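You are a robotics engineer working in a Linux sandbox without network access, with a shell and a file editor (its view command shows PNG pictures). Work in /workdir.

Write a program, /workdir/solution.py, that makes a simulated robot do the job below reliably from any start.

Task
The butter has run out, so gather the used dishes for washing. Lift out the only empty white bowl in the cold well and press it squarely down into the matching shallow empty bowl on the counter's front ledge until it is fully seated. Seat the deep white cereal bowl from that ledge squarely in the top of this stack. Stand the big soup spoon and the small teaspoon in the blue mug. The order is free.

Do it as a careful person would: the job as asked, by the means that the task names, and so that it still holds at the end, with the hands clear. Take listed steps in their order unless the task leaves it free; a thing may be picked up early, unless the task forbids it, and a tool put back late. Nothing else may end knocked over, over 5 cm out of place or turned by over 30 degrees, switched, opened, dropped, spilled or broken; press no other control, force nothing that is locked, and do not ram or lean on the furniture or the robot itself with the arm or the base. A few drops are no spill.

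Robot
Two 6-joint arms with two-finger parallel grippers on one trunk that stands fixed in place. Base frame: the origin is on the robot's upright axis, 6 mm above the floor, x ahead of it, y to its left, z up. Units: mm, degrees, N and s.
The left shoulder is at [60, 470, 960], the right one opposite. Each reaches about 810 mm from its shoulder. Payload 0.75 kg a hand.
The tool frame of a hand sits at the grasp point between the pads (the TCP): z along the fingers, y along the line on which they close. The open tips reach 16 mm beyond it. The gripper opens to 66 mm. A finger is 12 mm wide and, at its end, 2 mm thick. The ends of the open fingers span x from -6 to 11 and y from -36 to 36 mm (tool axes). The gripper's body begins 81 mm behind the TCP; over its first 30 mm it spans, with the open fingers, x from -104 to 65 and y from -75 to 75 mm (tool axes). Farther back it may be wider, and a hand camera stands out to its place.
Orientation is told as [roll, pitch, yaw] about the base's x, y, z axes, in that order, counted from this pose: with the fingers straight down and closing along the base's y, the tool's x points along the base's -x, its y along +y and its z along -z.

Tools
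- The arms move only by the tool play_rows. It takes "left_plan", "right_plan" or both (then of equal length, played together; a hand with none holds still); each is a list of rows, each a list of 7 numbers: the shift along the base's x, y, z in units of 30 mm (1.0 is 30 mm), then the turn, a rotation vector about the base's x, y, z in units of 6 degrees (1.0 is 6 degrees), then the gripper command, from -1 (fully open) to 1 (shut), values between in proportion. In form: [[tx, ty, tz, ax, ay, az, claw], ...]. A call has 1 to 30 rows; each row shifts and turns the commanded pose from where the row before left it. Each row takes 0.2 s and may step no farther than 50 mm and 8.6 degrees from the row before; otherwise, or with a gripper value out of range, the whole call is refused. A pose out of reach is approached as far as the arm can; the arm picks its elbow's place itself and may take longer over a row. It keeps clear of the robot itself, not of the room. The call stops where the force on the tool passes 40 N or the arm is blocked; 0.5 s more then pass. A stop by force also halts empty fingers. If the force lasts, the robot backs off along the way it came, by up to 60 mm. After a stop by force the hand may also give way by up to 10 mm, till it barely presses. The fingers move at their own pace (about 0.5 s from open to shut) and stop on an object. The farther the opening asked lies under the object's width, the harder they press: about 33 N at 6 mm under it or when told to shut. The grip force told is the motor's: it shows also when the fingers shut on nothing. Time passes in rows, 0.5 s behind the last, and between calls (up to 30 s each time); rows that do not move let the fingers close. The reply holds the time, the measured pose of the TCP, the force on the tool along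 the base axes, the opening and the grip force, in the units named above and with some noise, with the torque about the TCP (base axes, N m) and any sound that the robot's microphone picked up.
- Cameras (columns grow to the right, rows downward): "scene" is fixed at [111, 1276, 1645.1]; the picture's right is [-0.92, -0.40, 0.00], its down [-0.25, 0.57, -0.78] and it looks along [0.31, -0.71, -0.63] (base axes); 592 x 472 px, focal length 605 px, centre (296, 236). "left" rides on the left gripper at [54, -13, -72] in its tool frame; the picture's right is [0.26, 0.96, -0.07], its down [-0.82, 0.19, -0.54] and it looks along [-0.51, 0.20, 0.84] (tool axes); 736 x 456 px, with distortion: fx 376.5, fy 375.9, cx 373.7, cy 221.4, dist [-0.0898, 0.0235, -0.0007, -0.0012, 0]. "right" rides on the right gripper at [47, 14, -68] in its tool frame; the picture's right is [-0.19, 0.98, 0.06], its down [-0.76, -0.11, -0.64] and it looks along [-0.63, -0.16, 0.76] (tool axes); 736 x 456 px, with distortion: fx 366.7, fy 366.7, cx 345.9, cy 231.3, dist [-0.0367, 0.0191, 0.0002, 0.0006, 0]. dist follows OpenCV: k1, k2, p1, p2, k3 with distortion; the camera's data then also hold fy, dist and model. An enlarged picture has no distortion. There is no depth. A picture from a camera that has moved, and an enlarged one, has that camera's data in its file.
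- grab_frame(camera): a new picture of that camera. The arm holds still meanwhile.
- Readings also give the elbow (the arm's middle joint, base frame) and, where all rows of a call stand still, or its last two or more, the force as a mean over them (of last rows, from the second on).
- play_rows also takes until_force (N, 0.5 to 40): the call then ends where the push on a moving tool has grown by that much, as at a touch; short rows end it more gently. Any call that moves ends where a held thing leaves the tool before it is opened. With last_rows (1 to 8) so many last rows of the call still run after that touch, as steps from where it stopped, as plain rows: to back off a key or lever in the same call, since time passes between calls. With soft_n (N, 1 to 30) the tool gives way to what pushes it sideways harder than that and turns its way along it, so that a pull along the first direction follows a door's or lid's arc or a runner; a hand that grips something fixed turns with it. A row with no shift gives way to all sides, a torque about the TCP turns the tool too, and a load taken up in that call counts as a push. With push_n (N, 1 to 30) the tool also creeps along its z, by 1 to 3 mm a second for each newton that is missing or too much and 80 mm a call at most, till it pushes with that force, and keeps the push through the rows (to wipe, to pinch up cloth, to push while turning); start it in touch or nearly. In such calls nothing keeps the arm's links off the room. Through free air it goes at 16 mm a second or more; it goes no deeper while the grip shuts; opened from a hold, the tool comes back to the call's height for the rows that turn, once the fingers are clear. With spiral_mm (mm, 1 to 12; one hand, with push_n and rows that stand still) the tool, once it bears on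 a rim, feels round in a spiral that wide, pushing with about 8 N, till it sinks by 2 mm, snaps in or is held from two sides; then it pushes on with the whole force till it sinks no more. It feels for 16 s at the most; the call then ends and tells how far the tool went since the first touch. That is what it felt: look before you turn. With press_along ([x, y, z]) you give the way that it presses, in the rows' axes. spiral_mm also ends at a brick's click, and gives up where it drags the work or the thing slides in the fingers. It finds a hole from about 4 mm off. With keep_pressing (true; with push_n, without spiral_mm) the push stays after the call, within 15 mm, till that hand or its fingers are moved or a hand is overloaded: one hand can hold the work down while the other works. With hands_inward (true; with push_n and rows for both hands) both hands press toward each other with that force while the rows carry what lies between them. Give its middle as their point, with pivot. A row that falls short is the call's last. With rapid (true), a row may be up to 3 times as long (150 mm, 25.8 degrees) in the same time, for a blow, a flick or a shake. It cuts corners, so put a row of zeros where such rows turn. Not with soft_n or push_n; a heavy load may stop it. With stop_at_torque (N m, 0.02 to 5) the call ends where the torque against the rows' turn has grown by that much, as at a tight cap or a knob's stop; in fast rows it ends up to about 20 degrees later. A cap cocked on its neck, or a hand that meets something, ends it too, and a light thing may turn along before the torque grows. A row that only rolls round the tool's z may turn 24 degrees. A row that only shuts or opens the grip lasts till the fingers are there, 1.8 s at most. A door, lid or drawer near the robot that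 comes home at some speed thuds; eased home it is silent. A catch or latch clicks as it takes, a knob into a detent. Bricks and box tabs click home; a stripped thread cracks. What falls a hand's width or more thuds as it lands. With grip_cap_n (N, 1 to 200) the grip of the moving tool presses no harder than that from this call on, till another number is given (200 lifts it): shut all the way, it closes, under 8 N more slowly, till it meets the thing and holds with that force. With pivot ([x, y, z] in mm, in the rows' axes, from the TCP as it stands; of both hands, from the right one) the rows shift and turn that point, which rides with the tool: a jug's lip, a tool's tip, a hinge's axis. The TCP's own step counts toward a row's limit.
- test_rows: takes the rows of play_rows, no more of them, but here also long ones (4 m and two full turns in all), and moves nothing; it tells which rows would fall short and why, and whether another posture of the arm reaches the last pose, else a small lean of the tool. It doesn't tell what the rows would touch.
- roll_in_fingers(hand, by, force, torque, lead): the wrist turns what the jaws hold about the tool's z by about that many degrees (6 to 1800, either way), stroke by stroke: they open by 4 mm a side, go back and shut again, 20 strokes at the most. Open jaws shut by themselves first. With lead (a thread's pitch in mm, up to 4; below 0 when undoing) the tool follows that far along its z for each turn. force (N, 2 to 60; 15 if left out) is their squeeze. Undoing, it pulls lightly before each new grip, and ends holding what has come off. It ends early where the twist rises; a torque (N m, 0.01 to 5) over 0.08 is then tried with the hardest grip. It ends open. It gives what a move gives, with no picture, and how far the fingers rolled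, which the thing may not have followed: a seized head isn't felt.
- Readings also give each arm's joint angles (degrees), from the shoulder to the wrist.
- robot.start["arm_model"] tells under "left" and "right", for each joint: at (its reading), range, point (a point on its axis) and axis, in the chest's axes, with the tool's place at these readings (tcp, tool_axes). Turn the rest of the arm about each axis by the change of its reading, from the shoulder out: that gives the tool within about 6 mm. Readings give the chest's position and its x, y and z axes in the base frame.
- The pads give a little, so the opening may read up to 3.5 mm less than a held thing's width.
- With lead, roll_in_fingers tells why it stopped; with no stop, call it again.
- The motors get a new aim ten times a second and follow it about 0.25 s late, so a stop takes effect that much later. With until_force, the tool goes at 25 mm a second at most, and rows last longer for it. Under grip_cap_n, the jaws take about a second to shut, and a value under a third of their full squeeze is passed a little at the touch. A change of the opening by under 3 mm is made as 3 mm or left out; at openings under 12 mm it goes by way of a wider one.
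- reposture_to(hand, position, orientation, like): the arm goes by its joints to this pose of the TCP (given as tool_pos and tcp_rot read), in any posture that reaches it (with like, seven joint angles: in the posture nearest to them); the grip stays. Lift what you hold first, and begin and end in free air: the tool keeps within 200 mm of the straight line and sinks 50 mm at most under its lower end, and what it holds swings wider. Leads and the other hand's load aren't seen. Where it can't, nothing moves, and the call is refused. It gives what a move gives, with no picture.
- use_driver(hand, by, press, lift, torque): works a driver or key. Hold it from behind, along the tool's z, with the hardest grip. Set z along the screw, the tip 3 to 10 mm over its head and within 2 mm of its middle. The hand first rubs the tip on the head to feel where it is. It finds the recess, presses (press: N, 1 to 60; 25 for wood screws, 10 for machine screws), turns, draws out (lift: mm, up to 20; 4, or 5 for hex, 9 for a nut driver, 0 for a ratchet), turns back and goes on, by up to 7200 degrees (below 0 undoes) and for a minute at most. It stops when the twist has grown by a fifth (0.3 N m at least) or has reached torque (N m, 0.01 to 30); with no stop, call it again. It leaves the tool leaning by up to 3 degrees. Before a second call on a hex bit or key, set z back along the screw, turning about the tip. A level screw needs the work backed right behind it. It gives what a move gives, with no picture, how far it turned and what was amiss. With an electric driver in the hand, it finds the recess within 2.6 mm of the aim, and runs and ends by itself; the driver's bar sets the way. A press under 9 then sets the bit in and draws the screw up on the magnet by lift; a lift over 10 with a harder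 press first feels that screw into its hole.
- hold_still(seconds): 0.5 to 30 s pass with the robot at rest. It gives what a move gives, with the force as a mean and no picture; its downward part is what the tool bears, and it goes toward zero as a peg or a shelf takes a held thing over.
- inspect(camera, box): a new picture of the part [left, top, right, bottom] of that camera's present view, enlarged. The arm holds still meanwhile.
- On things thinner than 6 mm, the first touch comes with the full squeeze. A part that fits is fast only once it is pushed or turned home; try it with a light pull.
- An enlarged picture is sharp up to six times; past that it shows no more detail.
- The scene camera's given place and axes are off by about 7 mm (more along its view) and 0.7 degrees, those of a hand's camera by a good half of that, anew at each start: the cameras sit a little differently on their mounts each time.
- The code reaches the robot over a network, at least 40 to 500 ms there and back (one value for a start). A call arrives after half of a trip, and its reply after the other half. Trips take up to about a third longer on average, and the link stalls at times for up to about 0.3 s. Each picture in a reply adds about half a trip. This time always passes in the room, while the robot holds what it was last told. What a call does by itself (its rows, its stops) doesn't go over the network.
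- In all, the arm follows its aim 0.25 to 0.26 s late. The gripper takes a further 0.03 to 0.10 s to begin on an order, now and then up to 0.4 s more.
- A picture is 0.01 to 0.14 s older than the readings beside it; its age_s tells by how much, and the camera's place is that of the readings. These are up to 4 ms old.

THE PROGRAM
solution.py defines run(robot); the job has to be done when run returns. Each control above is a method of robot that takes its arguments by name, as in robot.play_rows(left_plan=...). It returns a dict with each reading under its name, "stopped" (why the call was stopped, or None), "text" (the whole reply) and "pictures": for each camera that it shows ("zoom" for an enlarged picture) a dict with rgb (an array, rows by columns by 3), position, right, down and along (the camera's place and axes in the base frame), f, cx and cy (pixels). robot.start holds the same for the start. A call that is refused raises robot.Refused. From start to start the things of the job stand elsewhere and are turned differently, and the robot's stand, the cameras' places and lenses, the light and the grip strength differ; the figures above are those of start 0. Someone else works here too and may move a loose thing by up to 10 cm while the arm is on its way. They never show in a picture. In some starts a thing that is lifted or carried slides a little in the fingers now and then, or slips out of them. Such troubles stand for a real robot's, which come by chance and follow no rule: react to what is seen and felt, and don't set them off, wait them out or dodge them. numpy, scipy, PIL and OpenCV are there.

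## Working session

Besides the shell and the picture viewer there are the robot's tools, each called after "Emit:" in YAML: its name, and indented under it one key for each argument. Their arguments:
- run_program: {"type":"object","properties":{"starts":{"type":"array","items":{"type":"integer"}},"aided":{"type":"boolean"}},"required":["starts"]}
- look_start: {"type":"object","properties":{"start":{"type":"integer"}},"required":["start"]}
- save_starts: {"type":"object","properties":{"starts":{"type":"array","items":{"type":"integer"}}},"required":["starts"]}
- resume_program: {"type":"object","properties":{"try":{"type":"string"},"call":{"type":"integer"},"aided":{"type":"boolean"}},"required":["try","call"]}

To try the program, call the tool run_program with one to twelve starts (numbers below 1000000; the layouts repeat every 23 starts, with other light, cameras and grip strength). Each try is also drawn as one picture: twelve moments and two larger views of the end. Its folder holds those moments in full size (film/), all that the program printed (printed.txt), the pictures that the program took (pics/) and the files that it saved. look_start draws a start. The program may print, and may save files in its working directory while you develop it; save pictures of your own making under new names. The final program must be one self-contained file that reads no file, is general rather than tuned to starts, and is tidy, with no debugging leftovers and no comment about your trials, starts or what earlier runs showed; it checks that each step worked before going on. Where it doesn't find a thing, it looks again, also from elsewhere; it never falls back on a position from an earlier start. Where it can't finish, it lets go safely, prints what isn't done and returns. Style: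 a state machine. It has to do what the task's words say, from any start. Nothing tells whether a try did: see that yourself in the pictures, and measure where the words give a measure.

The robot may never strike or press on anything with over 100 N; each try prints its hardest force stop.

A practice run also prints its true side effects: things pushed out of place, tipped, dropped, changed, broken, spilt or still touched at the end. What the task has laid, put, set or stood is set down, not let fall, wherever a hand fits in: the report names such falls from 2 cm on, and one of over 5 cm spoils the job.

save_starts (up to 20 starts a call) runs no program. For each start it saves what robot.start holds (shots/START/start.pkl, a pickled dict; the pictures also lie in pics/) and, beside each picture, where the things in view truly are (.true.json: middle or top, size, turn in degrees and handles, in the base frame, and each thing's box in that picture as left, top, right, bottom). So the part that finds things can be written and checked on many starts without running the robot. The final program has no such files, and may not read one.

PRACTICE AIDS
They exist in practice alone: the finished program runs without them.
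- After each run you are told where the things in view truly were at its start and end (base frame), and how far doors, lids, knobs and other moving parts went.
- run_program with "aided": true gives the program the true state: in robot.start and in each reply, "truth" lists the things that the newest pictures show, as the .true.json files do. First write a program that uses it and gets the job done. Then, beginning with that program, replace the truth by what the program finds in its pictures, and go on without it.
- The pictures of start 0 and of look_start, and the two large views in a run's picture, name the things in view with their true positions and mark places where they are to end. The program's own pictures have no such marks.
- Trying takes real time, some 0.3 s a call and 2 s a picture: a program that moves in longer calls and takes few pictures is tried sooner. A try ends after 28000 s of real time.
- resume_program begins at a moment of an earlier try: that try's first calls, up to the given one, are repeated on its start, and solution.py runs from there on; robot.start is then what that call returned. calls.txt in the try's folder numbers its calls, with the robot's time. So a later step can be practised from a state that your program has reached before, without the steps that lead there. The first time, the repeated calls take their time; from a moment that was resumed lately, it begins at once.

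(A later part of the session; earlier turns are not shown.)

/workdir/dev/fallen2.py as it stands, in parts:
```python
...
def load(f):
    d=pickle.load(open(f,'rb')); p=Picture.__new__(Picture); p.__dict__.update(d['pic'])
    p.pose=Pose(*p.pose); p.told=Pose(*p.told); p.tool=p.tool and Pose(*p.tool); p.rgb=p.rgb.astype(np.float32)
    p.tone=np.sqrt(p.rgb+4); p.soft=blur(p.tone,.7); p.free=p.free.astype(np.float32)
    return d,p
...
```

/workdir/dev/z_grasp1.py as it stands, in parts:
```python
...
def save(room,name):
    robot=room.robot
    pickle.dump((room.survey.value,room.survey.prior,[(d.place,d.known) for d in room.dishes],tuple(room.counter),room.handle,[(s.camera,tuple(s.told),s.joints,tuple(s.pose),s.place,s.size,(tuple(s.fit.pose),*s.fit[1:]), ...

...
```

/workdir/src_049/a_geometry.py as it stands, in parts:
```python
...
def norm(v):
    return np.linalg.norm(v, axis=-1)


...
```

View /workdir/runs/050_start151/film.png

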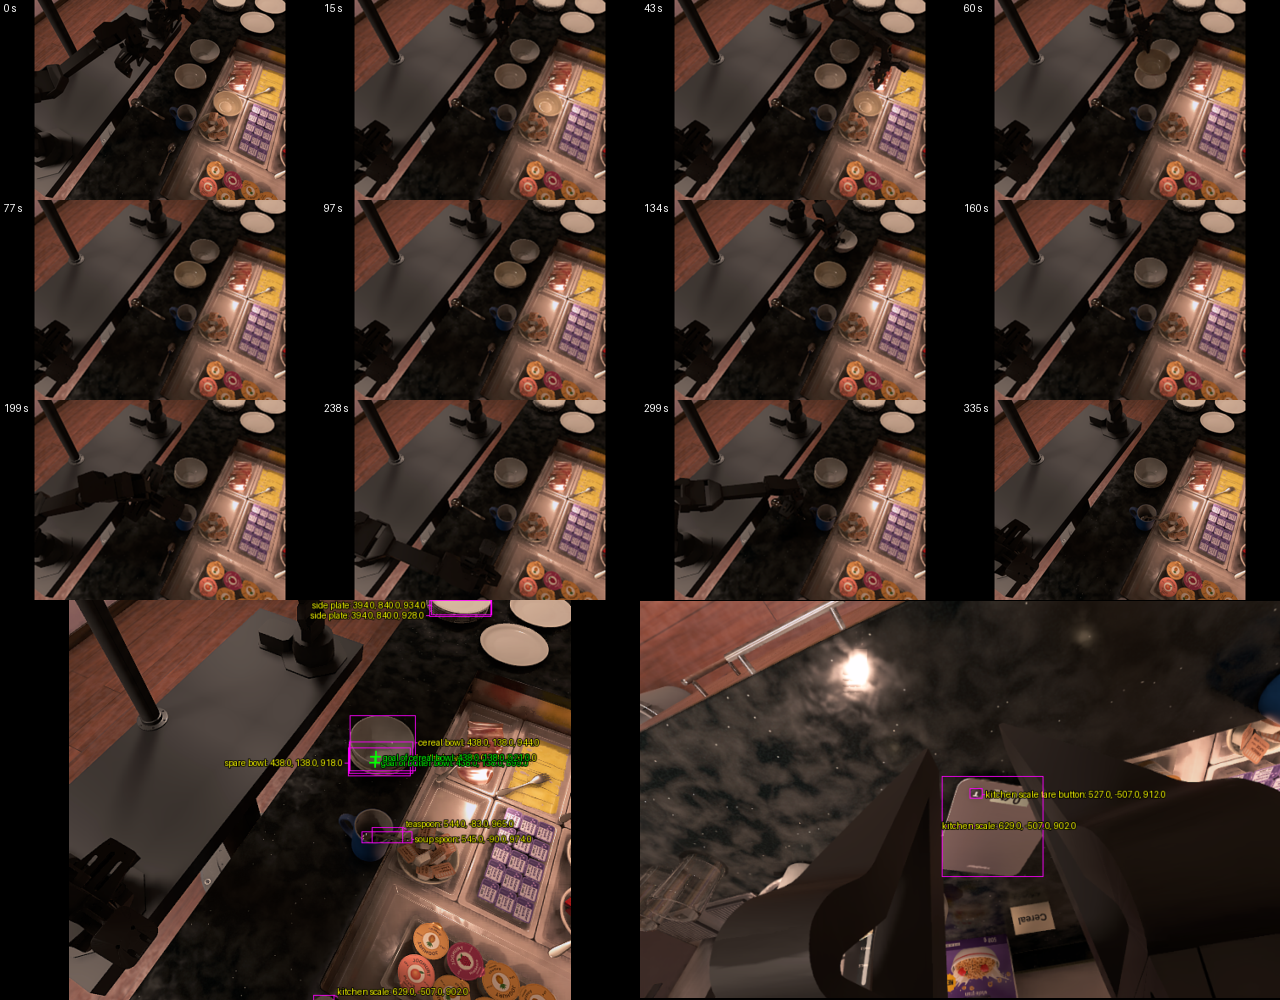

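```bash
cd /workdir && cat > dev/seat.py <<'E'
import glob,pickle,numpy as np,sys
rows=[]
for d in sorted(glob.glob('runs/0[2-9]*')):
    ks=sorted(glob.glob(d+'/k*_*.pkl'))
    if not ks: continue
    try: T=pickle.load(open(ks[-1],'rb'))['T']
    except Exception as e: continue
    if not all(n in T for n in('butter bowl','spare bowl','cereal bowl')): continue
    b,s,c=T['butter bowl'],T['spare bowl'],T['cereal bowl']
    if np.linalg.norm(np.subtract(b['centre'],s['centre'])[:2])>6: continue
    on=np.linalg.norm(np.subtract(c['centre'],s['centre'])[:2])<6
    rows.append(((b['yaw']-s['yaw']+10)%20-10,b['centre'][2]-s['centre'][2],b['tilt'],(c['centre'][2]-b['centre'][2]) if on else np.nan,c['tilt'] if on else np.nan,d))
print(T['butter bowl'])
for r in sorted(rows,key=lambda r:abs(r[0])): print('%5.1f %5.1f %4.1f | %5.1f %4.1f %s'%r, end=' ;; ' )
E
python dev/seat.py | sed 's/runs\///g; s/_start/_/g' | fold -w 4000
```

```text
{'name': 'butter bowl', 'centre': [377.0, -332.0, 928.0], 'size': [147.0, 145.0, 50.0], 'yaw': -69.0, 'tilt': 1, 'foot_top_z': [901.0, 956.0]}
  0.0   9.0  0.0 |  15.0  0.0 020_53 ;;   0.0   8.0  0.0 |  16.0  0.0 020_54 ;;   0.0   8.0  0.0 |  16.0  0.0 020_56 ;;   0.0   8.0  0.0 |  16.0  0.0 020_57 ;;   0.0   8.0  0.0 |  16.0  0.0 020_58 ;;   0.0   8.0  0.0 |  16.0  0.0 020_59 ;;   0.0   8.0  0.0 |  16.0  0.0 020_60 ;;   0.0   8.0  0.0 |  16.0  0.0 020_62 ;;   0.0   8.0  0.0 |  16.0  0.0 021_63 ;;   0.0   9.0  1.0 |  15.0  1.0 021_64 ;;   0.0   8.0  0.0 |  16.0  0.0 021_66 ;;   0.0   9.0  0.0 |  15.0  0.0 021_67 ;;   0.0   8.0  0.0 |  16.0  0.0 021_68 ;;   0.0   9.0  0.0 |  15.0  0.0 021_70 ;;   0.0   9.0  0.0 |  15.0  0.0 021_71 ;;   0.0   9.0  0.0 |  15.0  0.0 021_72 ;;   0.0   9.0  0.0 |  15.0  0.0 021_73 ;;   0.0   9.0  0.0 |  15.0  0.0 023_76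 ;;   0.0   8.0  0.0 |  16.0  0.0 023_81 ;;   0.0   8.0  0.0 |  16.0  0.0 023_83 ;;   0.0   9.0  0.0 |  15.0  0.0 023_84 ;;   0.0   8.0  0.0 |  16.0  0.0 023_85 ;;   0.0   8.0  0.0 |  16.0  0.0 023_86 ;;   0.0   9.0  0.0 |  15.0  0.0 024_84 ;;   0.0   9.0  0.0 |   nan  nan 026_73 ;;   0.0   9.0  0.0 |   nan  nan 028_111 ;;   0.0   9.0  0.0 |   nan  nan 028_73 ;;   0.0   8.0  0.0 |   nan  nan 028_77 ;;   0.0   9.0  0.0 |   nan  nan 031_113 ;;   0.0   9.0  0.0 |   nan  nan 031_117 ;;   0.0   9.0  0.0 |   nan  nan 031_119 ;;   0.0   9.0  0.0 |  15.0  0.0 032_113 ;;   0.0   8.0  0.0 |  16.0  0.0 032_77 ;;   0.0   8.0  0.0 |  16.0  0.0 032_87 ;;   0.0   9.0  0.0 |  15.0  0.0 032_90 ;;   0.0   8.0  0.0 |  16.0  0.0 032_91 ;;   0.0   8.0  0.0 |  16.0  0.0 032_92 ;;   0.0   9.0  0.0 |  15.0  0.0 032_93 ;;   0.0   9.0  0.0 |  15.0  0.0 032_94 ;;   0.0   9.0  0.0 |  15.0  0.0 032_95 ;;   0.0   9.0  0.0 |   nan  nan 033_88 ;;   0.0   9.0  0.0 |   nan  nan 034_88 ;;   0.0   9.0  0.0 |  15.0  0.0 035_111 ;;   0.0   8.0  0.0 |  16.0  0.0 035_78 ;;   0.0   9.0  1.0 |  15.0  1.0 035_85 ;;   0.0   9.0  0.0 |  15.0  0.0 035_90 ;;   0.0   8.0  0.0 |  16.0  0.0 035_91 ;;   0.0   9.0  0.0 |  15.0  0.0 035_94 ;;   0.0   9.0  0.0 |  15.0  0.0 035_99 ;;   0.0   8.0  0.0 |  16.0  0.0 038_97 ;;   0.0   9.0  0.0 |  15.0  0.0 039_88 ;;   0.0   9.0  0.0 |  15.0  0.0 039_96 ;;   0.0   9.0  0.0 |  15.0  0.0 040_90 ;;   0.0   8.0  0.0 |  16.0  0.0 040_91 ;;   0.0   9.0  0.0 |  15.0  0.0 040_93 ;;   0.0   8.0  0.0 |  16.0  0.0 040_97 ;;   0.0   9.0  0.0 |  15.0  0.0 040_98 ;;   0.0   9.0  0.0 |  15.0  0.0 040_99 ;;   0.0   8.0  0.0 |  16.0  0.0 041_91 ;;   0.0   9.0  0.0 |  15.0  0.0 041_93 ;;   0.0   9.0  0.0 |  15.0  0.0 041_96 ;;   0.0   8.0  0.0 |  16.0  0.0 041_97 ;;   0.0   8.0  0.0 |  16.0  0.0 041_98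 ;;   0.0   9.0  0.0 |  15.0  0.0 041_99 ;;   0.0   8.0  0.0 |  16.0  0.0 044_101 ;;   0.0   9.0  2.0 |  15.0  2.0 044_105 ;;   0.0   8.0  0.0 |  16.0  0.0 044_110 ;;   0.0  10.0  4.0 |  19.0  1.0 044_128 ;;   0.0   9.0  0.0 |  15.0  0.0 044_82 ;;   0.0   9.0  1.0 |  15.0  1.0 045_105 ;;   0.0   8.0  0.0 |  16.0  0.0 045_128 ;;   0.0   8.0  0.0 |  16.0  0.0 045_17 ;;   0.0   9.0  1.0 |  16.0  1.0 045_3 ;;   0.0   9.0  0.0 |  15.0  0.0 045_59 ;;   0.0   9.0  0.0 |  15.0  0.0 045_7 ;;   0.0   7.0 38.0 |   nan  nan 046_1 ;;   0.0   8.0  0.0 |  16.0  0.0 046_10 ;;   0.0   8.0  0.0 |  16.0  0.0 046_12 ;;   0.0   8.0  0.0 |  16.0  0.0 046_20 ;;   0.0   9.0  0.0 |   nan  nan 046_59 ;;   0.0   9.0  0.0 |  15.0  0.0 047_1 ;;   0.0   9.0  0.0 |  16.0  0.0 047_24 ;;   0.0   9.0  1.0 |  16.0  1.0 047_27 ;;   0.0   9.0  0.0 |  15.0  0.0 047_4 ;;   0.0   9.0  1.0 |   nan  nan 047_59 ;;   0.0   8.0  0.0 |  16.0  0.0 048_59 ;;   0.0   8.0  0.0 |  16.0  0.0 048_82 ;;   0.0   8.0  0.0 |  16.0  0.0 048_9 ;;  -1.0   8.0  0.0 |  16.0  0.0 023_80 ;;  -1.0   8.0  0.0 |  16.0  0.0 048_14 ;;  -2.0   9.0  1.0 |  16.0  1.0 023_82 ;;  -2.0  10.0  0.0 |  15.0  0.0 032_96 ;;   2.0  10.0  1.0 |   nan  nan 034_96 ;;  -2.0  10.0  0.0 |  15.0  0.0 035_98 ;;   2.0  10.0  1.0 |  15.0  1.0 037_96 ;;  -3.0  10.0  1.0 |   nan  nan 026_111 ;;   3.0   9.0  1.0 |   nan  nan 034_77 ;;   4.0   9.0  0.0 |  16.0  0.0 020_55 ;;   4.0  10.0  0.0 |  16.0  0.0 021_65 ;;  -4.0  10.0  0.0 |  15.0  0.0 024
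_85 ;;  -4.0  10.0  0.0 |  16.0  0.0 032_88 ;;   5.0  10.0  0.0 |  16.0  0.0 020_61 ;;   5.0  10.0  0.0 |  15.0  0.0 021_74 ;;  -5.0  11.0  2.0 |   nan  nan 026_77 ;;  -5.0  10.0  0.0 |   nan  nan 034_89 ;;  -5.0  10.0  0.0 |  15.0  0.0 035_97 ;;  -5.0  10.0  0.0 |  16.0  0.0 038_96 ;;  -6.0  11.0  1.0 |   nan  nan 033_96 ;;   6.0  11.0  0.0 |  15.0  0.0 038_93 ;;  -7.0  11.0  1.0 |  16.0  1.0 048_93 ;;  -8.0  11.0  1.0 |  15.0  1.0 023_75 ;;  -8.0  10.0  0.0 |  16.0  0.0 023_77 ;;  -8.0  10.0  0.0 |  15.0  0.0 023_78 ;;   8.0  10.0  1.0 |   nan  nan 033_89 ;;   9.0  10.0  0.0 |  16.0  0.0 021_69 ;;   9.0  10.0  1.0 |  16.0  1.0 023_79 ;;   9.0  10.0  0.0 |   nan  nan 031_112 ;;   9.0  11.0  1.0 |   nan  nan 033_77 ;; -10.0  11.0  1.0 |  15.0  1.0 024_77 ;; -10.0  11.0  1.0 |  15.0  1.0 032_89 ;; 
```

```bash
cd /workdir && cat > dev/seat2.py <<'E'
import glob,pickle,numpy as np,sys,os
for d in sorted(sum([glob.glob('runs/'+a+'*') for a in sys.argv[1:]],[])):
    ks=sorted(glob.glob(d+'/k*_*.pkl'))
    out=[];last=None
    for k in ks:
        st=os.path.basename(k)[5:-6]
        if not(st in('carry_bowl','square_bowl','press_bowl') or k==ks[-1]): continue
        P=pickle.load(open(k,'rb')); T=P['T']
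        if not all(n in T for n in('butter bowl','spare bowl')): continue
        b,s=T['butter bowl'],T['spare bowl']
        dz=b['centre'][2]-s['centre'][2]
        v=f"{st[:2]}{P['item'][:1].upper()} {(b['yaw']-s['yaw']+10)%20-10:.0f}"+(f"/{dz:.0f}" if dz<20 else '')+(f"t{b['tilt']}" if b['tilt'] else '')
        if st=='carry_bowl' and P['item'][:1]=='c': continue
        out.append(v)
    if out: print(d[5:].replace('_start','_'),' | '.join(out))
E
python dev/seat2.py 020 021 023 032 035 040 041
```

```text
020_53 caB -2t5 | sqB -1/10t4 | sqB 0/9 | prB 0/9 | sqC 0/9 | prC 0/9 | chS 0/9
020_54 caB 5t2 | sqB 4/12t12 | sqB 4/11t4 | sqB 2/10t2 | prB 0/9t1 | sqC 0/8 | prC 0/8 | chS 0/8
020_55 caB 6t1 | sqB 6/11t4 | sqB 5/10t1 | prB 5/10t1 | sqC 5/10t1 | prC 4/9 | chS 4/9
020_56 caB 1t8 | sqB 0/9t3 | sqB -1/8 | prB 0/8 | sqC 0/8 | prC 0/8 | chS 0/8
020_57 caB -3t4 | sqB -3/10t2 | sqB -1/8 | prB 0/8 | sqC 0/8 | prC 0/8 | chS 0/8
020_58 caB -5t1 | sqB -1/9t2 | prB 0/9t1 | sqC 0/8 | prC 0/8 | chS 0/8
020_59 caB -5t2 | sqB 0/9 | prB 0/8 | sqC 0/8 | prC 0/8 | chS 0/8
020_60 caB 3t5 | sqB 0/8 | prB 0/8 | sqC 0/8 | prC 0/8 | chS 0/8
020_61 caB 8t2 | sqB 6/11t3 | sqB 6/11t1 | prB 6/10 | sqC 5/10 | prC 5/10 | chS 5/10
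020_62 caB 0t2 | sqB 2/10t2 | sqB 2/9t1 | prB 1/9 | sqC 0/8 | prC 0/8 | chS 0/8
021_63 caB 5t2 | sqB 1/9t2 | prB 0/8t1 | sqC 0/8 | prC 0/8 | chS 0/8
021_64 caB 7t2 | sqB 3/11t4 | sqB 1/9t2 | sqB 1/9t2 | prB 0/9t1 | sqC 0/9t1 | prC 0/9t1 | chS 0/9t1
021_65 caB 7t1 | sqB 6/10 | prB 5/10 | sqC 4/10 | prC 4/10 | chS 4/10
021_66 caB -7t4 | sqB -4/11t4 | sqB -2/9t1 | prB 0/8 | sqC 0/8 | prC 0/8 | chS 0/8
021_67 caB -1t2 | sqB -1/10t4 | sqB 0/9t1 | prB 0/9 | sqC 0/9 | sqC 0/9 | prC 0/9 | chS 0/9
021_68 caB 0t2 | sqB 0/8 | prB 0/8 | sqC 0/8 | prC 0/8 | chS 0/8
021_69 caB -10t2 | sqB 9/10 | prB 9/10 | sqC -10/10 | prC 9/10 | chS 9/10
021_70 caB 5t1 | sqB 2/11t3 | sqB 0/9 | prB 0/9 | sqC 0/9 | prC 0/9 | chS 0/9
021_71 caB 5t4 | sqB 0/9 | prB 0/9 | sqC 0/9 | prC 0/9 | chS 0/9
021_72 caB 4t3 | sqB 1/9t2 | prB 0/9t1 | sqC 0/9 | prC 0/9 | chS 0/9
021_73 caB -6t1 | sqB 0/11t5 | sqB 0/9 | prB 0/9 | sqC 0/9 | prC 0/9 | chS 0/9
021_74 caB 7t1 | sqB 6/11t3 | sqB 6/10 | prB 6/10 | sqC 5/10 | prC 5/10 | caS 5/10
023_75 caB -9t3 | sqB -9/11t4 | sqB -9/11 | prB -9/11 | sqC -8/11t1 | prC -8/11t1 | chS -8/11t1
023_76 caB 5t4 | sqB 0/10t3 | sqB 0/9 | prB 0/9 | sqC 0/9 | prC 0/9 | chS 0/9
023_77 caB 7t4 | sqB -9/13t9 | sqB -9/11t1 | prB -9/11t1 | sqC -8/11t1 | sqC -8/10 | prC -8/10 | chS -8/10
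023_78 caB -7t4 | sqB -9/11t3 | sqB -8/10 | prB -8/10 | sqC -8/10 | prC -8/10 | chS -8/10
023_79 caB -10t2 | sqB -10/11t2 | sqB -10/10t1 | sqB -10/10t1 | prB -10/10t1 | sqC 9/10t1 | prC 9/10t1 | chS 9/10t1
023_80 caB -4t4 | sqB -4/10t1 | prB -3/9t1 | sqC -1/8 | prC -1/8 | chS -1/8
023_81 caB -2t3 | sqB 0/11t7 | sqB 0/9t1 | prB 0/9 | sqC 0/8 | prC 0/8 | chS 0/8
023_82 caB -5t3 | sqB -3/10t1 | prB -3/10t1 | sqC -3/10t1 | prC -2/9t1 | chS -2/9t1
023_83 caB 0t4 | sqB 0/8 | prB 0/8 | sqC 0/8 | prC 0/8 | chS 0/8
023_84 caB 3t4 | sqB 0/10t3 | prB 0/10t2 | sqC 0/9 | prC 0/9 | chS 0/9
023_85 caB -7t5 | sqB -2/11t6 | sqB 0/8 | prB 0/8 | sqC 0/8 | prC 0/8 | chS 0/8
023_86 caB 1t3 | sqB 1/10t6 | sqB 0/9t2 | prB 0/9t1 | sqC 0/8t1 | prC 0/8 | chS 0/8
032_113 caB 5t7 | sqB 3/12t6 | sqB 0/9t2 | prB 0/9t2 | sqC 0/9 | prC 0/9 | chS 0/9
032_77 caB 5t4 | sqB 4/11t5 | sqB 0/9 | prB 0/8 | sqC 0/8 | prC 0/8 | chS 0/8
032_87 caB 2t2 | sqB 1/9t3 | sqB 1/9t1 | prB 1/9t1 | sqC 0/8 | prC 0/8 | chS 0/8
032_88 caB -6t2 | sqB -5/11t1 | prB -5/10 | sqC -4/10 | sqC -4/10 | sqC -4/10 | prC -4/10 | sqC -4/10 | prC -4/10 | chS -4/10
032_89 caB -10t2 | sqB -10/11t1 | prB -10/11t1 | sqC -10/11t1 | prC -10/11t1 | chS -10/11t1
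032_90 caB -6t3 | sqB 0/10t3 | sqB 0/9 | prB 0/9 | sqC 0/9 | prC 0/9 | chS 0/9
032_91 caB -3t11 | sqB -1/11t6 | sqB -1/11t6 | sqB 0/9t1 | sqB 0/9t1 | prB 0/8 | sqC 0/8 | prC 0/8 | chS 0/8
032_92 caB 4t3 | sqB 3/10t2 | sqB 0/8 | prB 0/8 | sqC 0/8 | prC 0/8 | chS 0/8
032_93 caB -1t3 | sqB 1/10t2 | sqB 0/9 | prB 0/9 | sqC 0/9 | prC 0/9 | chS 0/9
032_94 caB 2t1 | sqB 2/11t4 | sqB 2/11t4 | sqB 0/9 | sqB 0/9 | prB 0/9 | prB 0/9 | sqC 0/9 | prC 0/9 | chS 0/9
032_95 caB 4t4 | sqB 1/10t3 | sqB 0/9 | prB 0/9 | sqC 0/9 | prC 0/9 | chS 0/9
032_96 caB -7t3 | sqB -6/12t7 | sqB -5/11t2 | sqB -5/11t2 | prB -4/10t1 | sqC -2/10 | prC -2/10 | chS -2/10
035_111 caB -5t2 | sqB -1/9t2 | prB -1/9t2 | sqC 0/9t1 | prC 0/9 | chS 0/9
035_78 caB 2t2 | sqB 1/10t4 | sqB 0/8 | prB 0/8 | sqC 0/8 | prC 0/8 | chS 0/8
035_85 caB 4t2 | sqB 2/11t5 | sqB 0/8 | prB 0/8 | sqC 0/9t1 | prC 0/9t1 | chS 0/9t1
035_90 caB -6t4 | sqB 0/11t5 | sqB 0/9 | prB 0/9 | sqC 0/9 | prC 0/9 | chS 0/9
035_91 caB 0t2 | sqB 0/8 | sqB 0/8 | sqB 0/8 | prB 0/8 | sqC 0/8 | prC 0/8 | chS 0/8
035_94 caB 0t2 | sqB 0/9t1 | sqB 0/9t1 | prB 0/9t1 | prB 0/9t1 | sqC 0/9 | prC 0/9 | chS 0/9
035_96 caB -10t17 | sqB 9/11t1 | prB 9/11 | chS 6/13t11
035_97 caB -7t2 | sqB -6/10t3 | sqB -5/10 | prB -5/10 | sqC -5/10 | prC -5/10 | chS -5/10
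035_98 caB -8t4 | sqB -5/11t4 | sqB -4/10t1 | prB -3/10 | sqC -3/10 | prC -2/10 | chS -2/10
035_99 caB -3t3 | sqB -2/10t3 | sqB 0/9t1 | prB 0/9t1 | sqC 0/9 | prC 0/9 | chS 0/9
040_90 caB -5t2 | sqB 0/10t4 | sqB 0/9 | prB 0/9 | sqC 0/9 | prC 0/9
040_91 caB -1t2 | sqB -1/8 | sqB 0/8 | sqB 0/8 | prB 0/8 | sqC 0/8 | prC 0/8
040_93 caB -6t4 | sqB 0/9t1 | prB 0/9t1 | sqB 0/11t7 | sqB 0/9 | prB 0/9 | sqC 0/9 | prC 0/9
040_97 caB 6t3 | sqB 6/10 | prB 6/10 | sqC 0/8 | prC 0/8
040_98 caB -6t3 | sqB 0/9t1 | prB 0/9t1 | sqC 0/9 | prC 0/9
040_99 caB 6t3 | sqB 6/12t6 | sqB 3/10t1 | prB 3/10t1 | sqC 0/9 | prC 0/9
041_91 caB -8t8 | sqB -3/12t7 | sqB -3/12t7 | sqB 0/9 | sqB 0/8 | prB 0/8 | sqC 0/8 | prC 0/8 | chS 0/8
041_93 caB 8t2 | sqB 5/11t4 | sqB 1/9 | prB 0/9 | sqC 0/9 | prC 0/9 | chS 0/9
041_96 caB -3t2 | sqB -4/10t1 | prB 0/9 | sqC 0/9 | prC 0/9 | chS 0/9
041_97 caB 1t1 | sqB 1/10t4 | sqB 1/9t2 | sqB 1/9t2 | prB 0/8t1 | sqC 0/8 | prC 0/8 | fiS 0/8
041_98 caB 5t8 | sqB 2/11t6 | sqB 0/9 | prB 0/9 | sqC 0/8 | prC 0/8 | chS 0/8
041_99 caB -3t9 | sqB -4/13t13 | sqB -4/13t13 | sqB -2/11t4 | sqB 0/9 | prB 0/9 | sqC 0/9 | prC 0/9 | chS 0/9
```

```bash
cd /workdir && ls runs/050_start151/film runs/050_start150/film && python - <<'E'
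from PIL import Image
a=Image.open('start0/pics/000_scene.png'); print(a.size)
ims=[]
for s in (150,151):
    im=Image.open(f'runs/050_start{s}/film.png').crop((70,600,572,1000)); ims.append(im.resize((1004,800),Image.LANCZOS))
o=Image.new('RGB',(2008,800)); o.paste(ims[0],(0,0)); o.paste(ims[1],(1004,0)); o.save('/tmp/goal.png')
E
cat start0/pics/000_scene.json | head -c 600; ls start0 start0/pics; ls shots | head -3; python - <<'E'
import json
for t in json.load(open('/workdir/shots/0/pics/000_scene.true.json')) if True else []:
    if 'bowl' in str(t) or 'spoon' in str(t): print(t)
E
```

```text
runs/050_start150/film:
00_0s.png
01_15s.png
02_37s.png
03_60s.png
04_80s.png
05_101s.png
06_124s.png
07_149s.png
08_188s.png
09_235s.png
10_278s.png
11_309s.png

runs/050_start151/film:
00_0s.png
01_15s.png
02_43s.png
03_60s.png
04_77s.png
05_97s.png
06_134s.png
07_160s.png
08_199s.png
09_238s.png
10_299s.png
11_335s.png
(592, 472)
{"position": [111.0, 1276.0, 1645.1], "right": [-0.9162, -0.4008, 0.0], "down": [-0.2511, 0.574, -0.7794], "along": [0.3124, -0.7141, -0.6265], "f": 605.0, "cx": 296.0, "cy": 236.0, "age_s": 0.092}start0:
pics

start0/pics:
000_left.json
000_left.png
000_right.json
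000_right.png
000_scene.json
000_scene.png
0
1
10
```

View /workdir/start0/pics/000_scene.png

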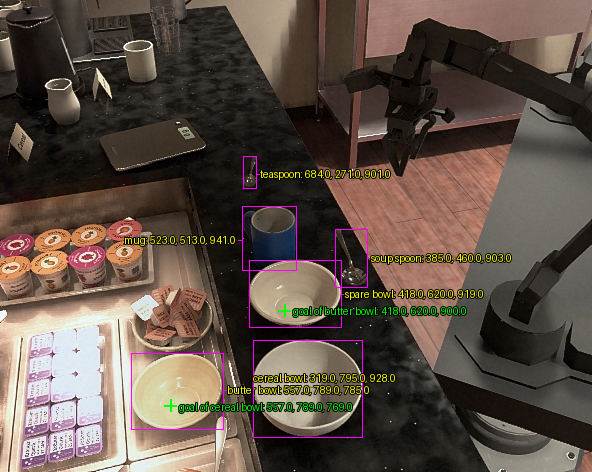

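View /tmp/goal.png

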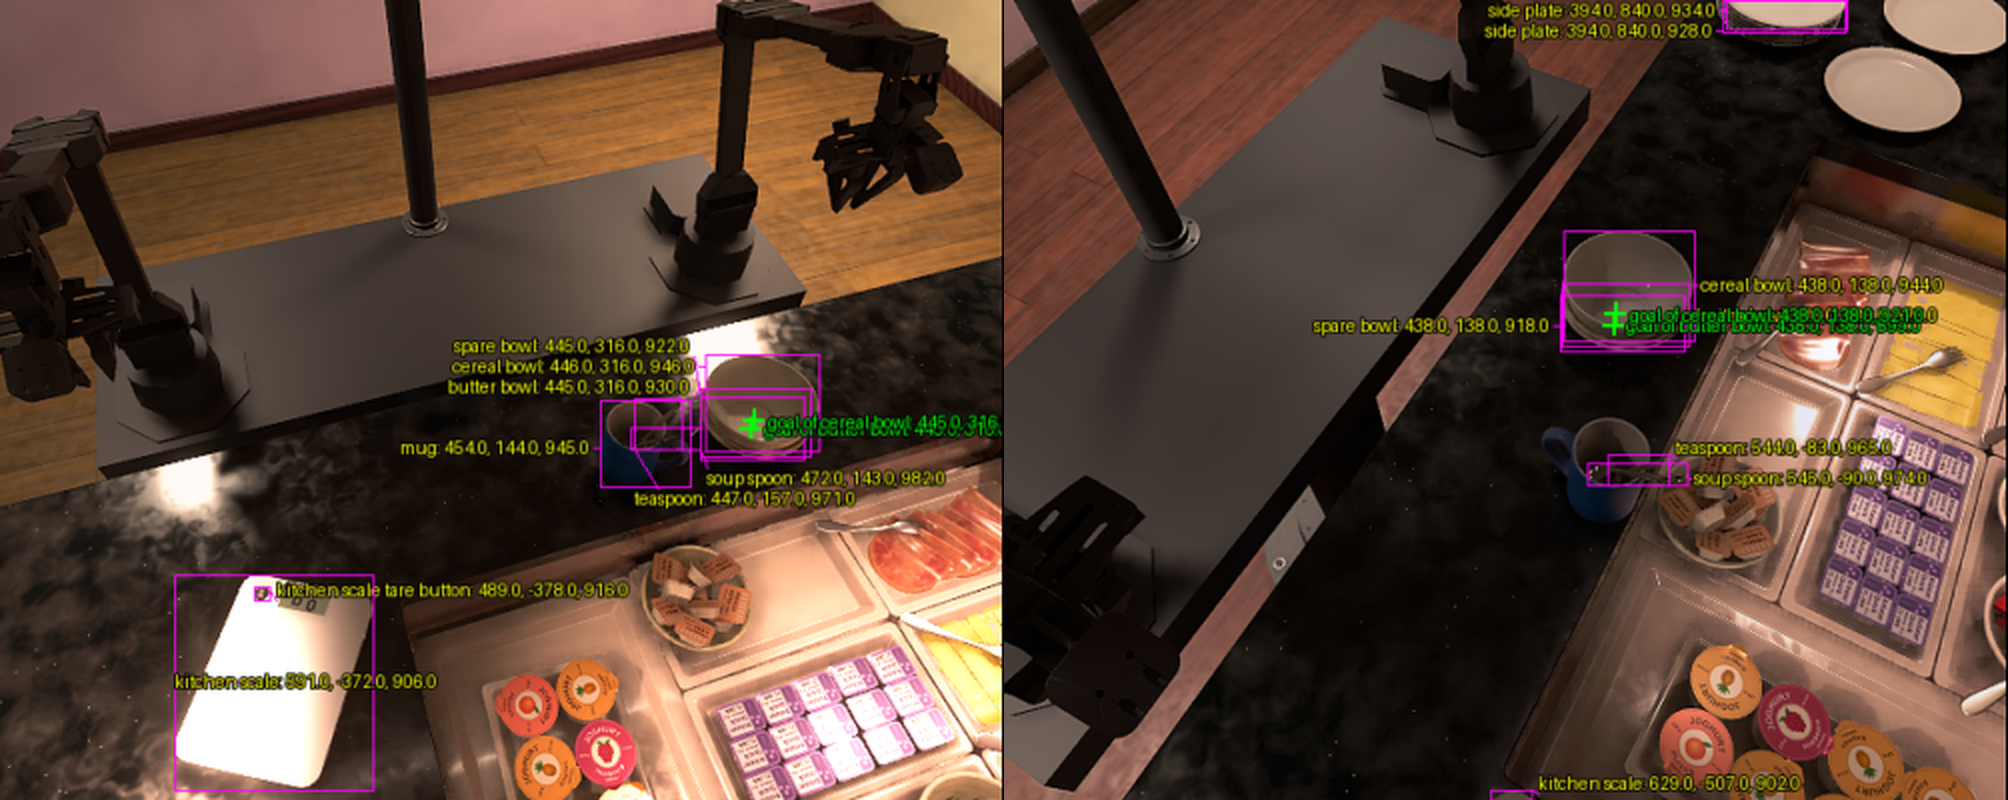

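```bash
cd /workdir && sed -n 60,110p src/c_vessels.py; sed -n '/def shoot/,/def nearest_arm/p;/def unhidden/,/def find_again/p;/def held_bowl/,/def spot_spoons/p' src/g_room.py; sed -n 1,80p src/h_plans.py
```

```text
    strength = norm(gaussian_filter1d(tone, 1.3, axis=1, order=1, mode="nearest"))
    crest = (strength[:, 1:-1] >= strength[:, :-2]) & (strength[:, 1:-1] > strength[:, 2:])
    best = 1 + (crest * (strength * np.exp(-0.7 * (offsets / reach) ** 2))[:, 1:-1]).argmax(1)
    before, at, after = (strength[np.arange(len(points)), best + k] for k in (-1, 0, 1))
    between = np.clip(0.5 * (before - after) / np.minimum(before - 2 * at + after, -1e-6), -1, 1)
    return offsets[best] + between * step, at * pixel / step, picture.sees(lines).all(1)


def fit_vessel(picture, shape, guess, reach=7.0, shift=(60, 60, 40), tilt=2.0, pivot=None):
    """Snaps a shape to the edges round a pose that may be off by `shift`, and by `tilt` about a pivot."""
    pivot = guess.p if pivot is None else pivot
    pixel = picture.pixel_size(guess.p)
    noise = max(0.5 * pixel, 0.3)
    prior = np.diag(np.array([*shift, tilt, tilt]) ** -2.0)
    pose, state = guess, np.zeros(5)
    for share in (1, 0.7, 0.5, 0.3, 0.2, 0.2):
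        width = max(reach * share, 2.2 * pixel, 1.5)
        points, normals = shape.outline(pose, picture.pose.p)
        offsets, strength, seen = edge_offsets(picture, points, normals, width, pixel)
        usable = seen & (strength > 0.08)
        if usable.sum() < 20:
            return None
        levers = np.cross(points - pivot - state[:3], normals)
        slopes, change = np.column_stack([normals, np.radians(levers[:, :2])]), np.zeros(5)
        for scale in np.geomspace(width / 2, max(noise, width / 8), 6):
            weight = usable / (1 + ((offsets - slopes @ change) / scale) ** 2) ** 2 / (3 * noise) ** 2
            change = np.linalg.solve(slopes.T * weight @ slopes + prior,
                                     slopes.T * weight @ offsets - prior @ state)
        state += change
        pose = Pose(pivot + state[:3], turn([*state[3:], 0])).times(guess.shifted(-pivot))
    misfit = offsets - slopes @ change
    basis, gain = np.linalg.qr(slopes * np.sqrt(weight)[:, None])
    support = (usable & (np.abs(misfit) < 1.5 * noise)).sum() / seen.sum()
    return Fit(pose, support, seen.mean(), gain, basis.T @ (misfit * np.sqrt(weight)))


def fit_tilted(picture, shape, guess, pivot, shift, support, slides=(ZERO,)):
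    """The best fit of a shape that may have swung any way about a pivot, and slid, or None."""
    rated = []
    for slide, swing in itertools.product(slides, SWINGS):
        hinge = pivot + slide / 2
        fit = fit_vessel(picture, shape, swung(guess.shifted(slide), hinge, swing), 9, shift, 8, hinge)
        if fit and fit.seen > 0.3 and fit.support > support:
            change = norm(slide) / 250 + angle_between(fit.pose.R[:, 2], guess.R[:, 2]) / 400
            rated.append(((fit.support - 0.3) * fit.seen - change, fit))
    return top_rated(rated)


def ring_candidates(picture, shape, centre, half, rise, count, swing=ZERO):
    """Scores and poses of likely rims within `half` of centre and `rise` of its plane, the best first.

    def shoot(self, camera, box=None):
        """A new picture, in which what the robot itself hides counts as not seen."""
        if box:
            data = self.robot.inspect(camera=camera, box=box)["pictures"]["zoom"]
        else:
            data = self.robot.grab_frame(camera=camera)["pictures"][camera]
        arm = self.arms.get(camera)
        picture = Picture(data, camera, arm.told, arm.told_joints, arm.gap) if arm else Picture(data, camera)
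        picture.pose = self.survey.camera_pose(picture)
        if camera == "scene":
            for arm in self.arms.values():
                picture.hide_balls(arm.body(arm.pose) + [0, 0, 0, 5])
                for finger in arm.pose.apply(finger_sections(arm.gap, 4)):
                    picture.hide(np.vstack(finger))
        return picture

    def zoom(self, point, half):
        """An enlarged picture of the scene camera's, `half` to each side of a point."""
        self.scene.pose = self.survey.camera_pose(self.scene)
        reach = np.minimum(half / self.scene.pixel_size(point) / self.scene.size[1], 0.49) * self.scene.size
        middle = np.clip(self.scene.project(point), reach, self.scene.size - reach)
        return self.shoot("scene", [int(v) for v in (*(middle - reach), *(middle + reach))])

    def look(self, arm, target, distance, *angles):
        if not len(arm.load):
            arm.opening = FULL_GAP
        arm.travel(arm.view_of(target, distance, *angles))
        return self.shoot(arm.side)

    def park(self, *arms):
        for arm in arms:
            rest = Pose(arm.kinematics.shoulder + [240, 0, 200], FINGERS_DOWN)
            if norm(arm.pose.p - rest.p) > 25:
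                arm.travel(rest, 50)

    def use(self, arm):
        """Makes an arm ready for work, with the other one out of its way."""
        self.park(*(other for other in self.arms.values() if other is not arm))
        if self.calibrated and arm not in self.calibrated:
            self.calibrate(arm)
        return arm

    def nearest_arm(self, *points):
    def unhidden(self, dish, picture):
        """The picture without the parts in which the ledge or a nearer dish hides this one."""
        eye = picture.pose.p
        hulls = [other.hull for other in self.on_ledge if norm(other.rim - eye) < norm(dish.rim - eye)]
        return picture.without(hulls + (self.counter.tiles if self.counter and dish.height < 0 else []))

    def sight(self, dish, picture, reach, rise, least):
        """How a picture shows a dish that is within `reach` of its known place, or None."""
        picture, swing = self.unhidden(dish, picture), turn_vector(dish.pose.R)
        if picture.sees(dish.pose.apply(AROUND * dish.shape.radius)).mean() < least - reach / 300:
            return None
        rise, tilt = (30, 5) if dish.fallen else (rise, 2)
        for score, pose in ring_candidates(picture, dish.shape, dish.rim, reach, rise, 3, swing):
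            fit = fit_vessel(picture, dish.shape, pose, shift=(60, 60, rise), tilt=tilt)
            if not (fit and fit.seen > least and self.is_free(fit.pose.p, dish)
                    and abs(fit.pose.p[2] - dish.rim[2]) < 2 * rise + 10):
                continue
            if dish is self.mug and norm(pose.p - dish.rim) > 45 and wall_blueness(picture, pose.p) < 0.03:
                continue
            clarity = fit.support + score / fit.seen
            if dish.height > 0 and clarity > (0.95 if picture.apart(fit.pose.p, dish.rim) < 6 else 1.12):
                return fit
            if dish.height < 0 and clarity > 0.85 and is_empty(picture, dish.shape, fit.pose):
                return fit
        return None

    def observe(self, picture, dishes, reach=115.0, rise=10.0, least=0.4):
        """Learns from a picture where these dishes stand. Returns those that it shows."""
        fits = {dish: self.sight(dish, picture, reach, rise, least) for dish in dishes}
        notes = {dish: dish.note(picture, fit) for dish, fit in fits.items() if fit}
        self.survey.solve()
        for dish, sighting in notes.items():
            dish.known = True
            if picture.apart(dish.rim, dish.rim - self.survey.difference(sighting)[:3]) > 5:
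                self.survey.sightings = [s for s in self.survey.sightings if s is not sighting]
                dish.put(sighting.fit.pose, dish.height, 2)
                dish.note(picture, sighting.fit)
                self.survey.solve()
                if dish is self.mug and self.handle is not None:
                    self.handle = mug_handle([picture], dish)
        picture.pose = self.survey.camera_pose(picture)
        return list(notes)

    def locate(self, dish, arm):
        """Finds a dish afresh: about where it was, else wherever it is."""
        for view in ((300, 0, 10, 0), (330, 60, 10, 15), (300, -60, 20, -10)):
            if dish in self.observe(self.look(arm, dish.rim, *view), self.known):
                return
            if not self.observe(self.zoom(dish.rim, 220), [dish], 160):
                break
        self.park(arm)
        if not self.observe(self.zoom(dish.rim, 220), [dish], 160):
            dish.known = False
            self.seek_dishes([dish])
            self.observe(self.look(arm, dish.rim, 300), self.known)

    def find_again(self, dish, arm):
    def held_bowl(self, arm, shape, held):
        """How the scene camera shows a bowl to sit in a hand, or None; it also finds the stack again."""
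        guess = arm.pose.times(held)
        picture = self.zoom((guess.p + self.stack.rim) / 2, 170)
        slides = np.outer([0, 10, 20], arm.pose.R[:, 2])
        fit = fit_tilted(picture, shape, guess, arm.pose.p, (4, 4, 3), 0.7, slides)
        hull = (fit.pose if fit else guess).apply(shape.skin * 1.05)
        seen = self.observe(picture.without([hull]), [self.stack], least=0.25)
        return (arm.pose.inverse().times(fit.pose) if fit else None), bool(seen)

    def add_to_stack(self, bowl):
        bowl.shape, bowl.fallen = bowl.shape.nested_in(self.stack.shape), False
        bowl.put(self.stack.pose, bowl.shape.height, 2)
        self.stack.known, self.stack = False, bowl

    def top_of_stack(self, arm):
        """The pose of the stack's top bowl, from the far half of its rim, where no other rim is beside it."""
        bowl = self.stack
        self.park(arm)
        for view in (None, (300, 0, 40, 0), (300, 40, 25, 25)):
            picture = self.look(arm, bowl.rim, *view) if view else self.zoom(bowl.rim, 130)
            self.observe(picture, [bowl])
            near = bowl.shape.skin[bowl.shape.skin @ unit(level(picture.pose.p - bowl.rim)) > 10]
            fit = fit_tilted(picture.without([bowl.rim + 1.15 * near]), bowl.shape, bowl.pose, bowl.rim + UP * 25,
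                             (10, 10, 3), 0.78)
            if fit and fit.seen > 0.4:
                return fit.pose
        self.locate(bowl, arm)
        raise Setback(f"it can't be seen how the {bowl.name} sits")

    def spot_spoons(self, picture, centre, half, spoons, least=0.42):
# ------------------------------------------------------------------ choosing grasps

RIM_GAP, HANDLE_GAP = 40.0, 34.0
HANDLE_SHARE = 0.29  # where a spoon is pinched, as a share of its length from the handle's end
MUG_DEPTH, MUG_BORE = 88.0, 35.0
OVER_MUG = MUG_DEPTH + 22

# `pose` is the tool's; `held` is the thing's pose in the tool frame once the fingers have squared it up.
Grasp = namedtuple("Grasp", "score clearance pose held")


def rim_pinch(dish, flip, azimuth, steeper, pitch, skew):
    """The tool's pose to pinch a bowl's wall, and how it then holds the bowl.

    The pads are `steeper` than the wall and `skew` to the rim, and the fingers are pitched in their plane.
    """
    out, around = heading(azimuth), heading(azimuth + 90)
    wall = turn(around * dish.shape.slant)
    closing = flip * wall @ out
    fingers = turn(closing * pitch) @ wall @ -UP
    square = np.column_stack([np.cross(closing, fingers), closing, fingers])
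    R = turn(wall @ UP * skew) @ turn(-around * steeper) @ square
    lip = out * (dish.shape.radius - 2)
    past = dish.shape.bite / np.cos(np.radians(pitch)) ** 0.5 - TIP
    return dish.pose.times(Pose(lip + R[:, 2] * past, R)), Pose(lip + fingers * past, square).inverse()


def bowl_grasp(arm, dish):
    """The best way for this arm to pinch a bowl: clear of things, and as square to the wall as can be."""
    obstacles = arm.obstacles(arm.side)

    def rated(flip, angles):
        pose, held = rim_pinch(dish, flip, *angles)
        slack = arm.slack(pose)
        if slack < 0.5:
            return Grasp(-1000 - arm.distance_to(pose.apply([0, 0, -200])), -1000, pose, held)
        clearance = arm.clearance([pose, arm.raised(pose, 50)], obstacles, RIM_GAP, [dish.name, "food"]).min()
        score = 30 * np.tanh(clearance / 16) + min(clearance, 0) + min(slack, 12) / 4
        return Grasp(score - np.abs(angles) @ [0, 0.25, 0.1, 0.2], clearance, pose, held)

    seeds = [(flip, np.array(angles, float)) for flip, *angles in itertools.product(
        (1, -1), range(0, 360, 15), (0, 25), range(-45, 46, 15), (0,))]
    seeds.sort(key=lambda seed: -rated(*seed).score)
    chance, results = np.random.default_rng(0), []
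    for flip, angles in seeds[:5]:
        best = rated(flip, angles)
        for spread in np.geomspace(9, 1, 220):
            tried = np.clip(angles + chance.normal(0, spread, 4), [-720, -10, -50, -25], [720, 45, 50, 25])
            grasp = rated(flip, tried)
            if grasp.score > best.score:
                best, angles = grasp, tried
        results.append(best)
    return max(results, key=lambda grasp: grasp.score)


def handiest(room, arm, held, places, dish, above, least=3.0):
    """Of these poses for a held thing in a dish, the best to come down to from `above` higher, with its score.

    It is the better, the less the arm hides the dish from the scene camera.
    """
    obstacles, sight, best = room.obstacles(arm.side), {"sight": room.sight_line(dish.rim)}, (-np.inf, None)
    touching = [dish.name, "counter", *(spoon.name for spoon in room.spoons if spoon.in_mug and dish is room.mug)]
    for place in places:
        pose = place.times(held.inverse())
        way = [pose.shifted(UP * by) for by in (0, above / 2, above)]
        slack = arm.slack(*way)
        clearance = arm.clearance(way, obstacles, 20, touching).min() if slack > least else 0
        if clearance > 4:
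            score = (min(clearance, 30) + min(slack, 25) - np.abs(arm.joints_at(pose) - arm.told_joints).max() / 15
                     + min(arm.clearance(way[1:], sight, 20, sight).min() - 45, 0) / 4)
            best = max(best, (score, place), key=lambda entry: entry[0])
    return best


def placing_pose(room, arm, held, places, dish, above):
    place = handiest(room, arm, held, places, dish, above)[1]
    if not place:
        raise Setback(f"the {arm.side} arm has no room at the {dish.name}")
    return place
```

```bash
cd /workdir && cat dev/util.py | head -60; sed -n 1,30p dev/s128.py; sed -n 1,100p src/b_pictures.py
```

```text
import json,pickle,os
import numpy as np
def load(s):
    st=pickle.load(open(f'/workdir/shots/{s}/start.pkl','rb'))
    T={}
    for c in ['scene','left','right']:
        for t in json.load(open(f'/workdir/shots/{s}/pics/000_{c}.true.json'))['things']:
            if 'centre' in t:
                if t['name']=='mug' and 'mug' in T:
                    T.setdefault('mugs',[T['mug']]).append(t)
                T.setdefault(t['name'],t)
    if 'mugs' in T:
        T['mug']=min(T.pop('mugs'),key=lambda m:np.linalg.norm(np.array(m['centre'])-T['spare bowl']['centre']))
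    return st,T
def starts(): return sorted(int(x) for x in os.listdir('/workdir/shots'))
import sys,pickle,json
sys.path.insert(0,'/workdir')
from solution import *
from PIL import Image
np.set_printoptions(precision=1,suppress=True)
class R:
    start=pickle.load(open('/workdir/shots/128/start.pkl','rb'))
    class Refused(Exception): pass
    def inspect(s,**k):
        d=json.load(open('/workdir/runs/042_start128/pics/122_zoom.json'))
        d['rgb']=np.array(Image.open('/workdir/runs/042_start128/pics/122_zoom.png').convert('RGB'))
        return {'pictures':{'zoom':d}}
print(json.load(open('/workdir/runs/042_start128/pics/122_zoom.json')))
print({k:v for k,v in R.start.items() if 'tool_pos' in k})
job=Job(R()); room=job.room; job.arm=arm=room.arms['left']
print(room.survey.counter, {s:a.kinematics.shoulder for s,a in room.arms.items()})
p=np.array([446,131,982.])
tips = Pose(np.array([2.5, 0, TIP]), FINGERS_DOWN)
for b in range(-180,180,15):
    point=p+73*heading(b)
    lean = arm.within_reach(Pose(point+UP*110, turn([0, 0, arm.bearing_to(point)]) @ FINGERS_DOWN)).R
    lean = turn(1.3 * swing_between(-UP, lean[:, 2]))
    print(b,[round(arm.slack(*[Pose(point, lean @ turn([0, 0, yaw])).times(tips.inverse()).shifted(UP*by) for by in (0,30,60)])) for yaw in (b,b+180)],end='; ')
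# ------------------------------------------------------------------ pictures

# A finger's cross-sections in the tool frame: z, x from and to, y from and to (beyond half the gap).
FINGER = np.array([[16, -4, 9, 0, 3], [-45, -23, 27, 6, 28], [-80, -19, 21, 9, 30]], float)


def finger_sections(gap, count):
    """Corners of `count` cross-sections of each finger, shaped (finger, section, corner, xyz)."""
    zs = np.linspace(FINGER[0, 0], FINGER[-1, 0], count)
    cuts = np.column_stack([np.interp(-zs, -FINGER[:, 0], column) for column in FINGER.T])
    finger = cuts[:, [[1, 3, 0], [1, 4, 0], [2, 3, 0], [2, 4, 0]]] + [0, gap / 2, 0]
    return np.array([finger, finger * [1, -1, 1]])


def blur(image, sigma):
    return cv2.GaussianBlur(image, (0, 0), sigma)


class Picture:
    """An image with its camera. `told` is the camera's pose as read, `pose` the best estimate."""

    def __init__(self, data, camera, tool=None, joints=None, gap=None):
        self.camera, self.tool, self.joints = camera, tool, joints
        self.rgb = np.asarray(data["rgb"], np.float32)
        self.tone = np.sqrt(self.rgb + 4)
        self.soft = blur(self.tone, 0.7)
        u, _, vt = np.linalg.svd(np.column_stack([data["right"], data["down"], data["along"]]))
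        self.pose = self.told = Pose(np.array(data["position"], float), u @ vt)
        self.focal = np.array([data["f"], data.get("fy", data["f"])], float)
        self.middle = np.array([data["cx"], data["cy"]]) - 0.5
        self.dist = np.array(data.get("dist", np.zeros(5)), float)
        self.size = np.array(self.rgb.shape[1::-1])
        self.free = np.ones(self.rgb.shape[:2], np.float32)
        if tool is not None:
            for finger in tool.apply(finger_sections(gap, 16)):
                for piece in zip(finger, finger[1:]):
                    self.hide(np.vstack(piece))
            self.free = cv2.erode(self.free, cv2.getStructuringElement(cv2.MORPH_ELLIPSE, (33, 33)))

    def hide(self, points):
        """Marks what lies behind the hull of these points as not seen."""
        pixels = np.clip(self.project(points), -4000, 4000).astype(np.int32)
        cv2.fillConvexPoly(self.free, cv2.convexHull(pixels), 0)

    def hide_balls(self, some_balls):
        for ball in some_balls:
            pixel = np.clip(self.project(ball[:3]), -4000, 4000).astype(int)
            cv2.circle(self.free, pixel.tolist(), int(min(ball[3] / self.pixel_size(ball[:3]), 500)), 0, -1)

    def without(self, hulls):
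        """A copy in which these hulls hide what lies behind them."""
        other = copy.copy(self)
        other.free = self.free.copy()
        for points in hulls:
            ahead = points[self.pose.local(points)[:, 2] > 0.4 * norm(points - self.pose.p)]
            if len(ahead) > 2:
                other.hide(ahead)
        return other

    def project(self, points):
        """The pixels of points in the room."""
        local = self.pose.local(points)
        depth = np.maximum(local[..., 2], 1e-2)
        x, y = local[..., 0] / depth, local[..., 1] / depth
        k1, k2, p1, p2, k3 = self.dist
        r2 = np.minimum(x * x + y * y, 3)
        gain = 1 + r2 * (k1 + r2 * (k2 + r2 * k3)) + np.where(r2 < 3, 2 * (p1 * y + p2 * x), 0)
        return np.stack([x * gain + p2 * r2, y * gain + p1 * r2], -1) * self.focal + self.middle

    def sample(self, image, points):
        """Values of one of this picture's images at points in the room."""
        pixels = np.clip(self.project(points), -9, 9999).astype(np.float32)
        grid = pixels.reshape(-1, pixels.shape[-2], 2)
        values = cv2.remap(image, grid, None, cv2.INTER_LINEAR)
        return values.reshape(pixels.shape[:-1] + image.shape[2:])

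    def sees(self, points):
        return self.sample(self.free, points) > 0.99

    def changes_since(self, earlier):
        """How surely each pixel differs, from 0 to 1, from an earlier enlargement by the same fixed camera."""
        now, then = (np.vstack([np.column_stack([np.diag(p.focal), p.middle]), UP]) @ p.told.R.T
                     for p in (self, earlier))
        before, free = (cv2.warpPerspective(image, now @ np.linalg.inv(then), self.size.tolist(),
                                            borderMode=cv2.BORDER_REPLICATE) for image in (earlier.soft, earlier.free))
        change = norm(self.soft - before * np.median(self.soft / before, axis=(0, 1)))
        return np.clip(change - np.median(change) - 0.4, 0, 1) * free * self.free

    def pixel_size(self, point):
        return max(self.pose.local(point)[2], 1) / self.focal[0]

    def apart(self, point, other):
        """The distance between two points across the line of sight."""
        return norm(np.cross(point - other, unit(point - self.pose.p)))

    def onto(self, points, z):
        """Where the lines of sight through these points meet the height z."""
        rays = points - self.pose.p
        return self.pose.p + rays * ((z - self.pose.p[2]) / rays[..., 2:])
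```

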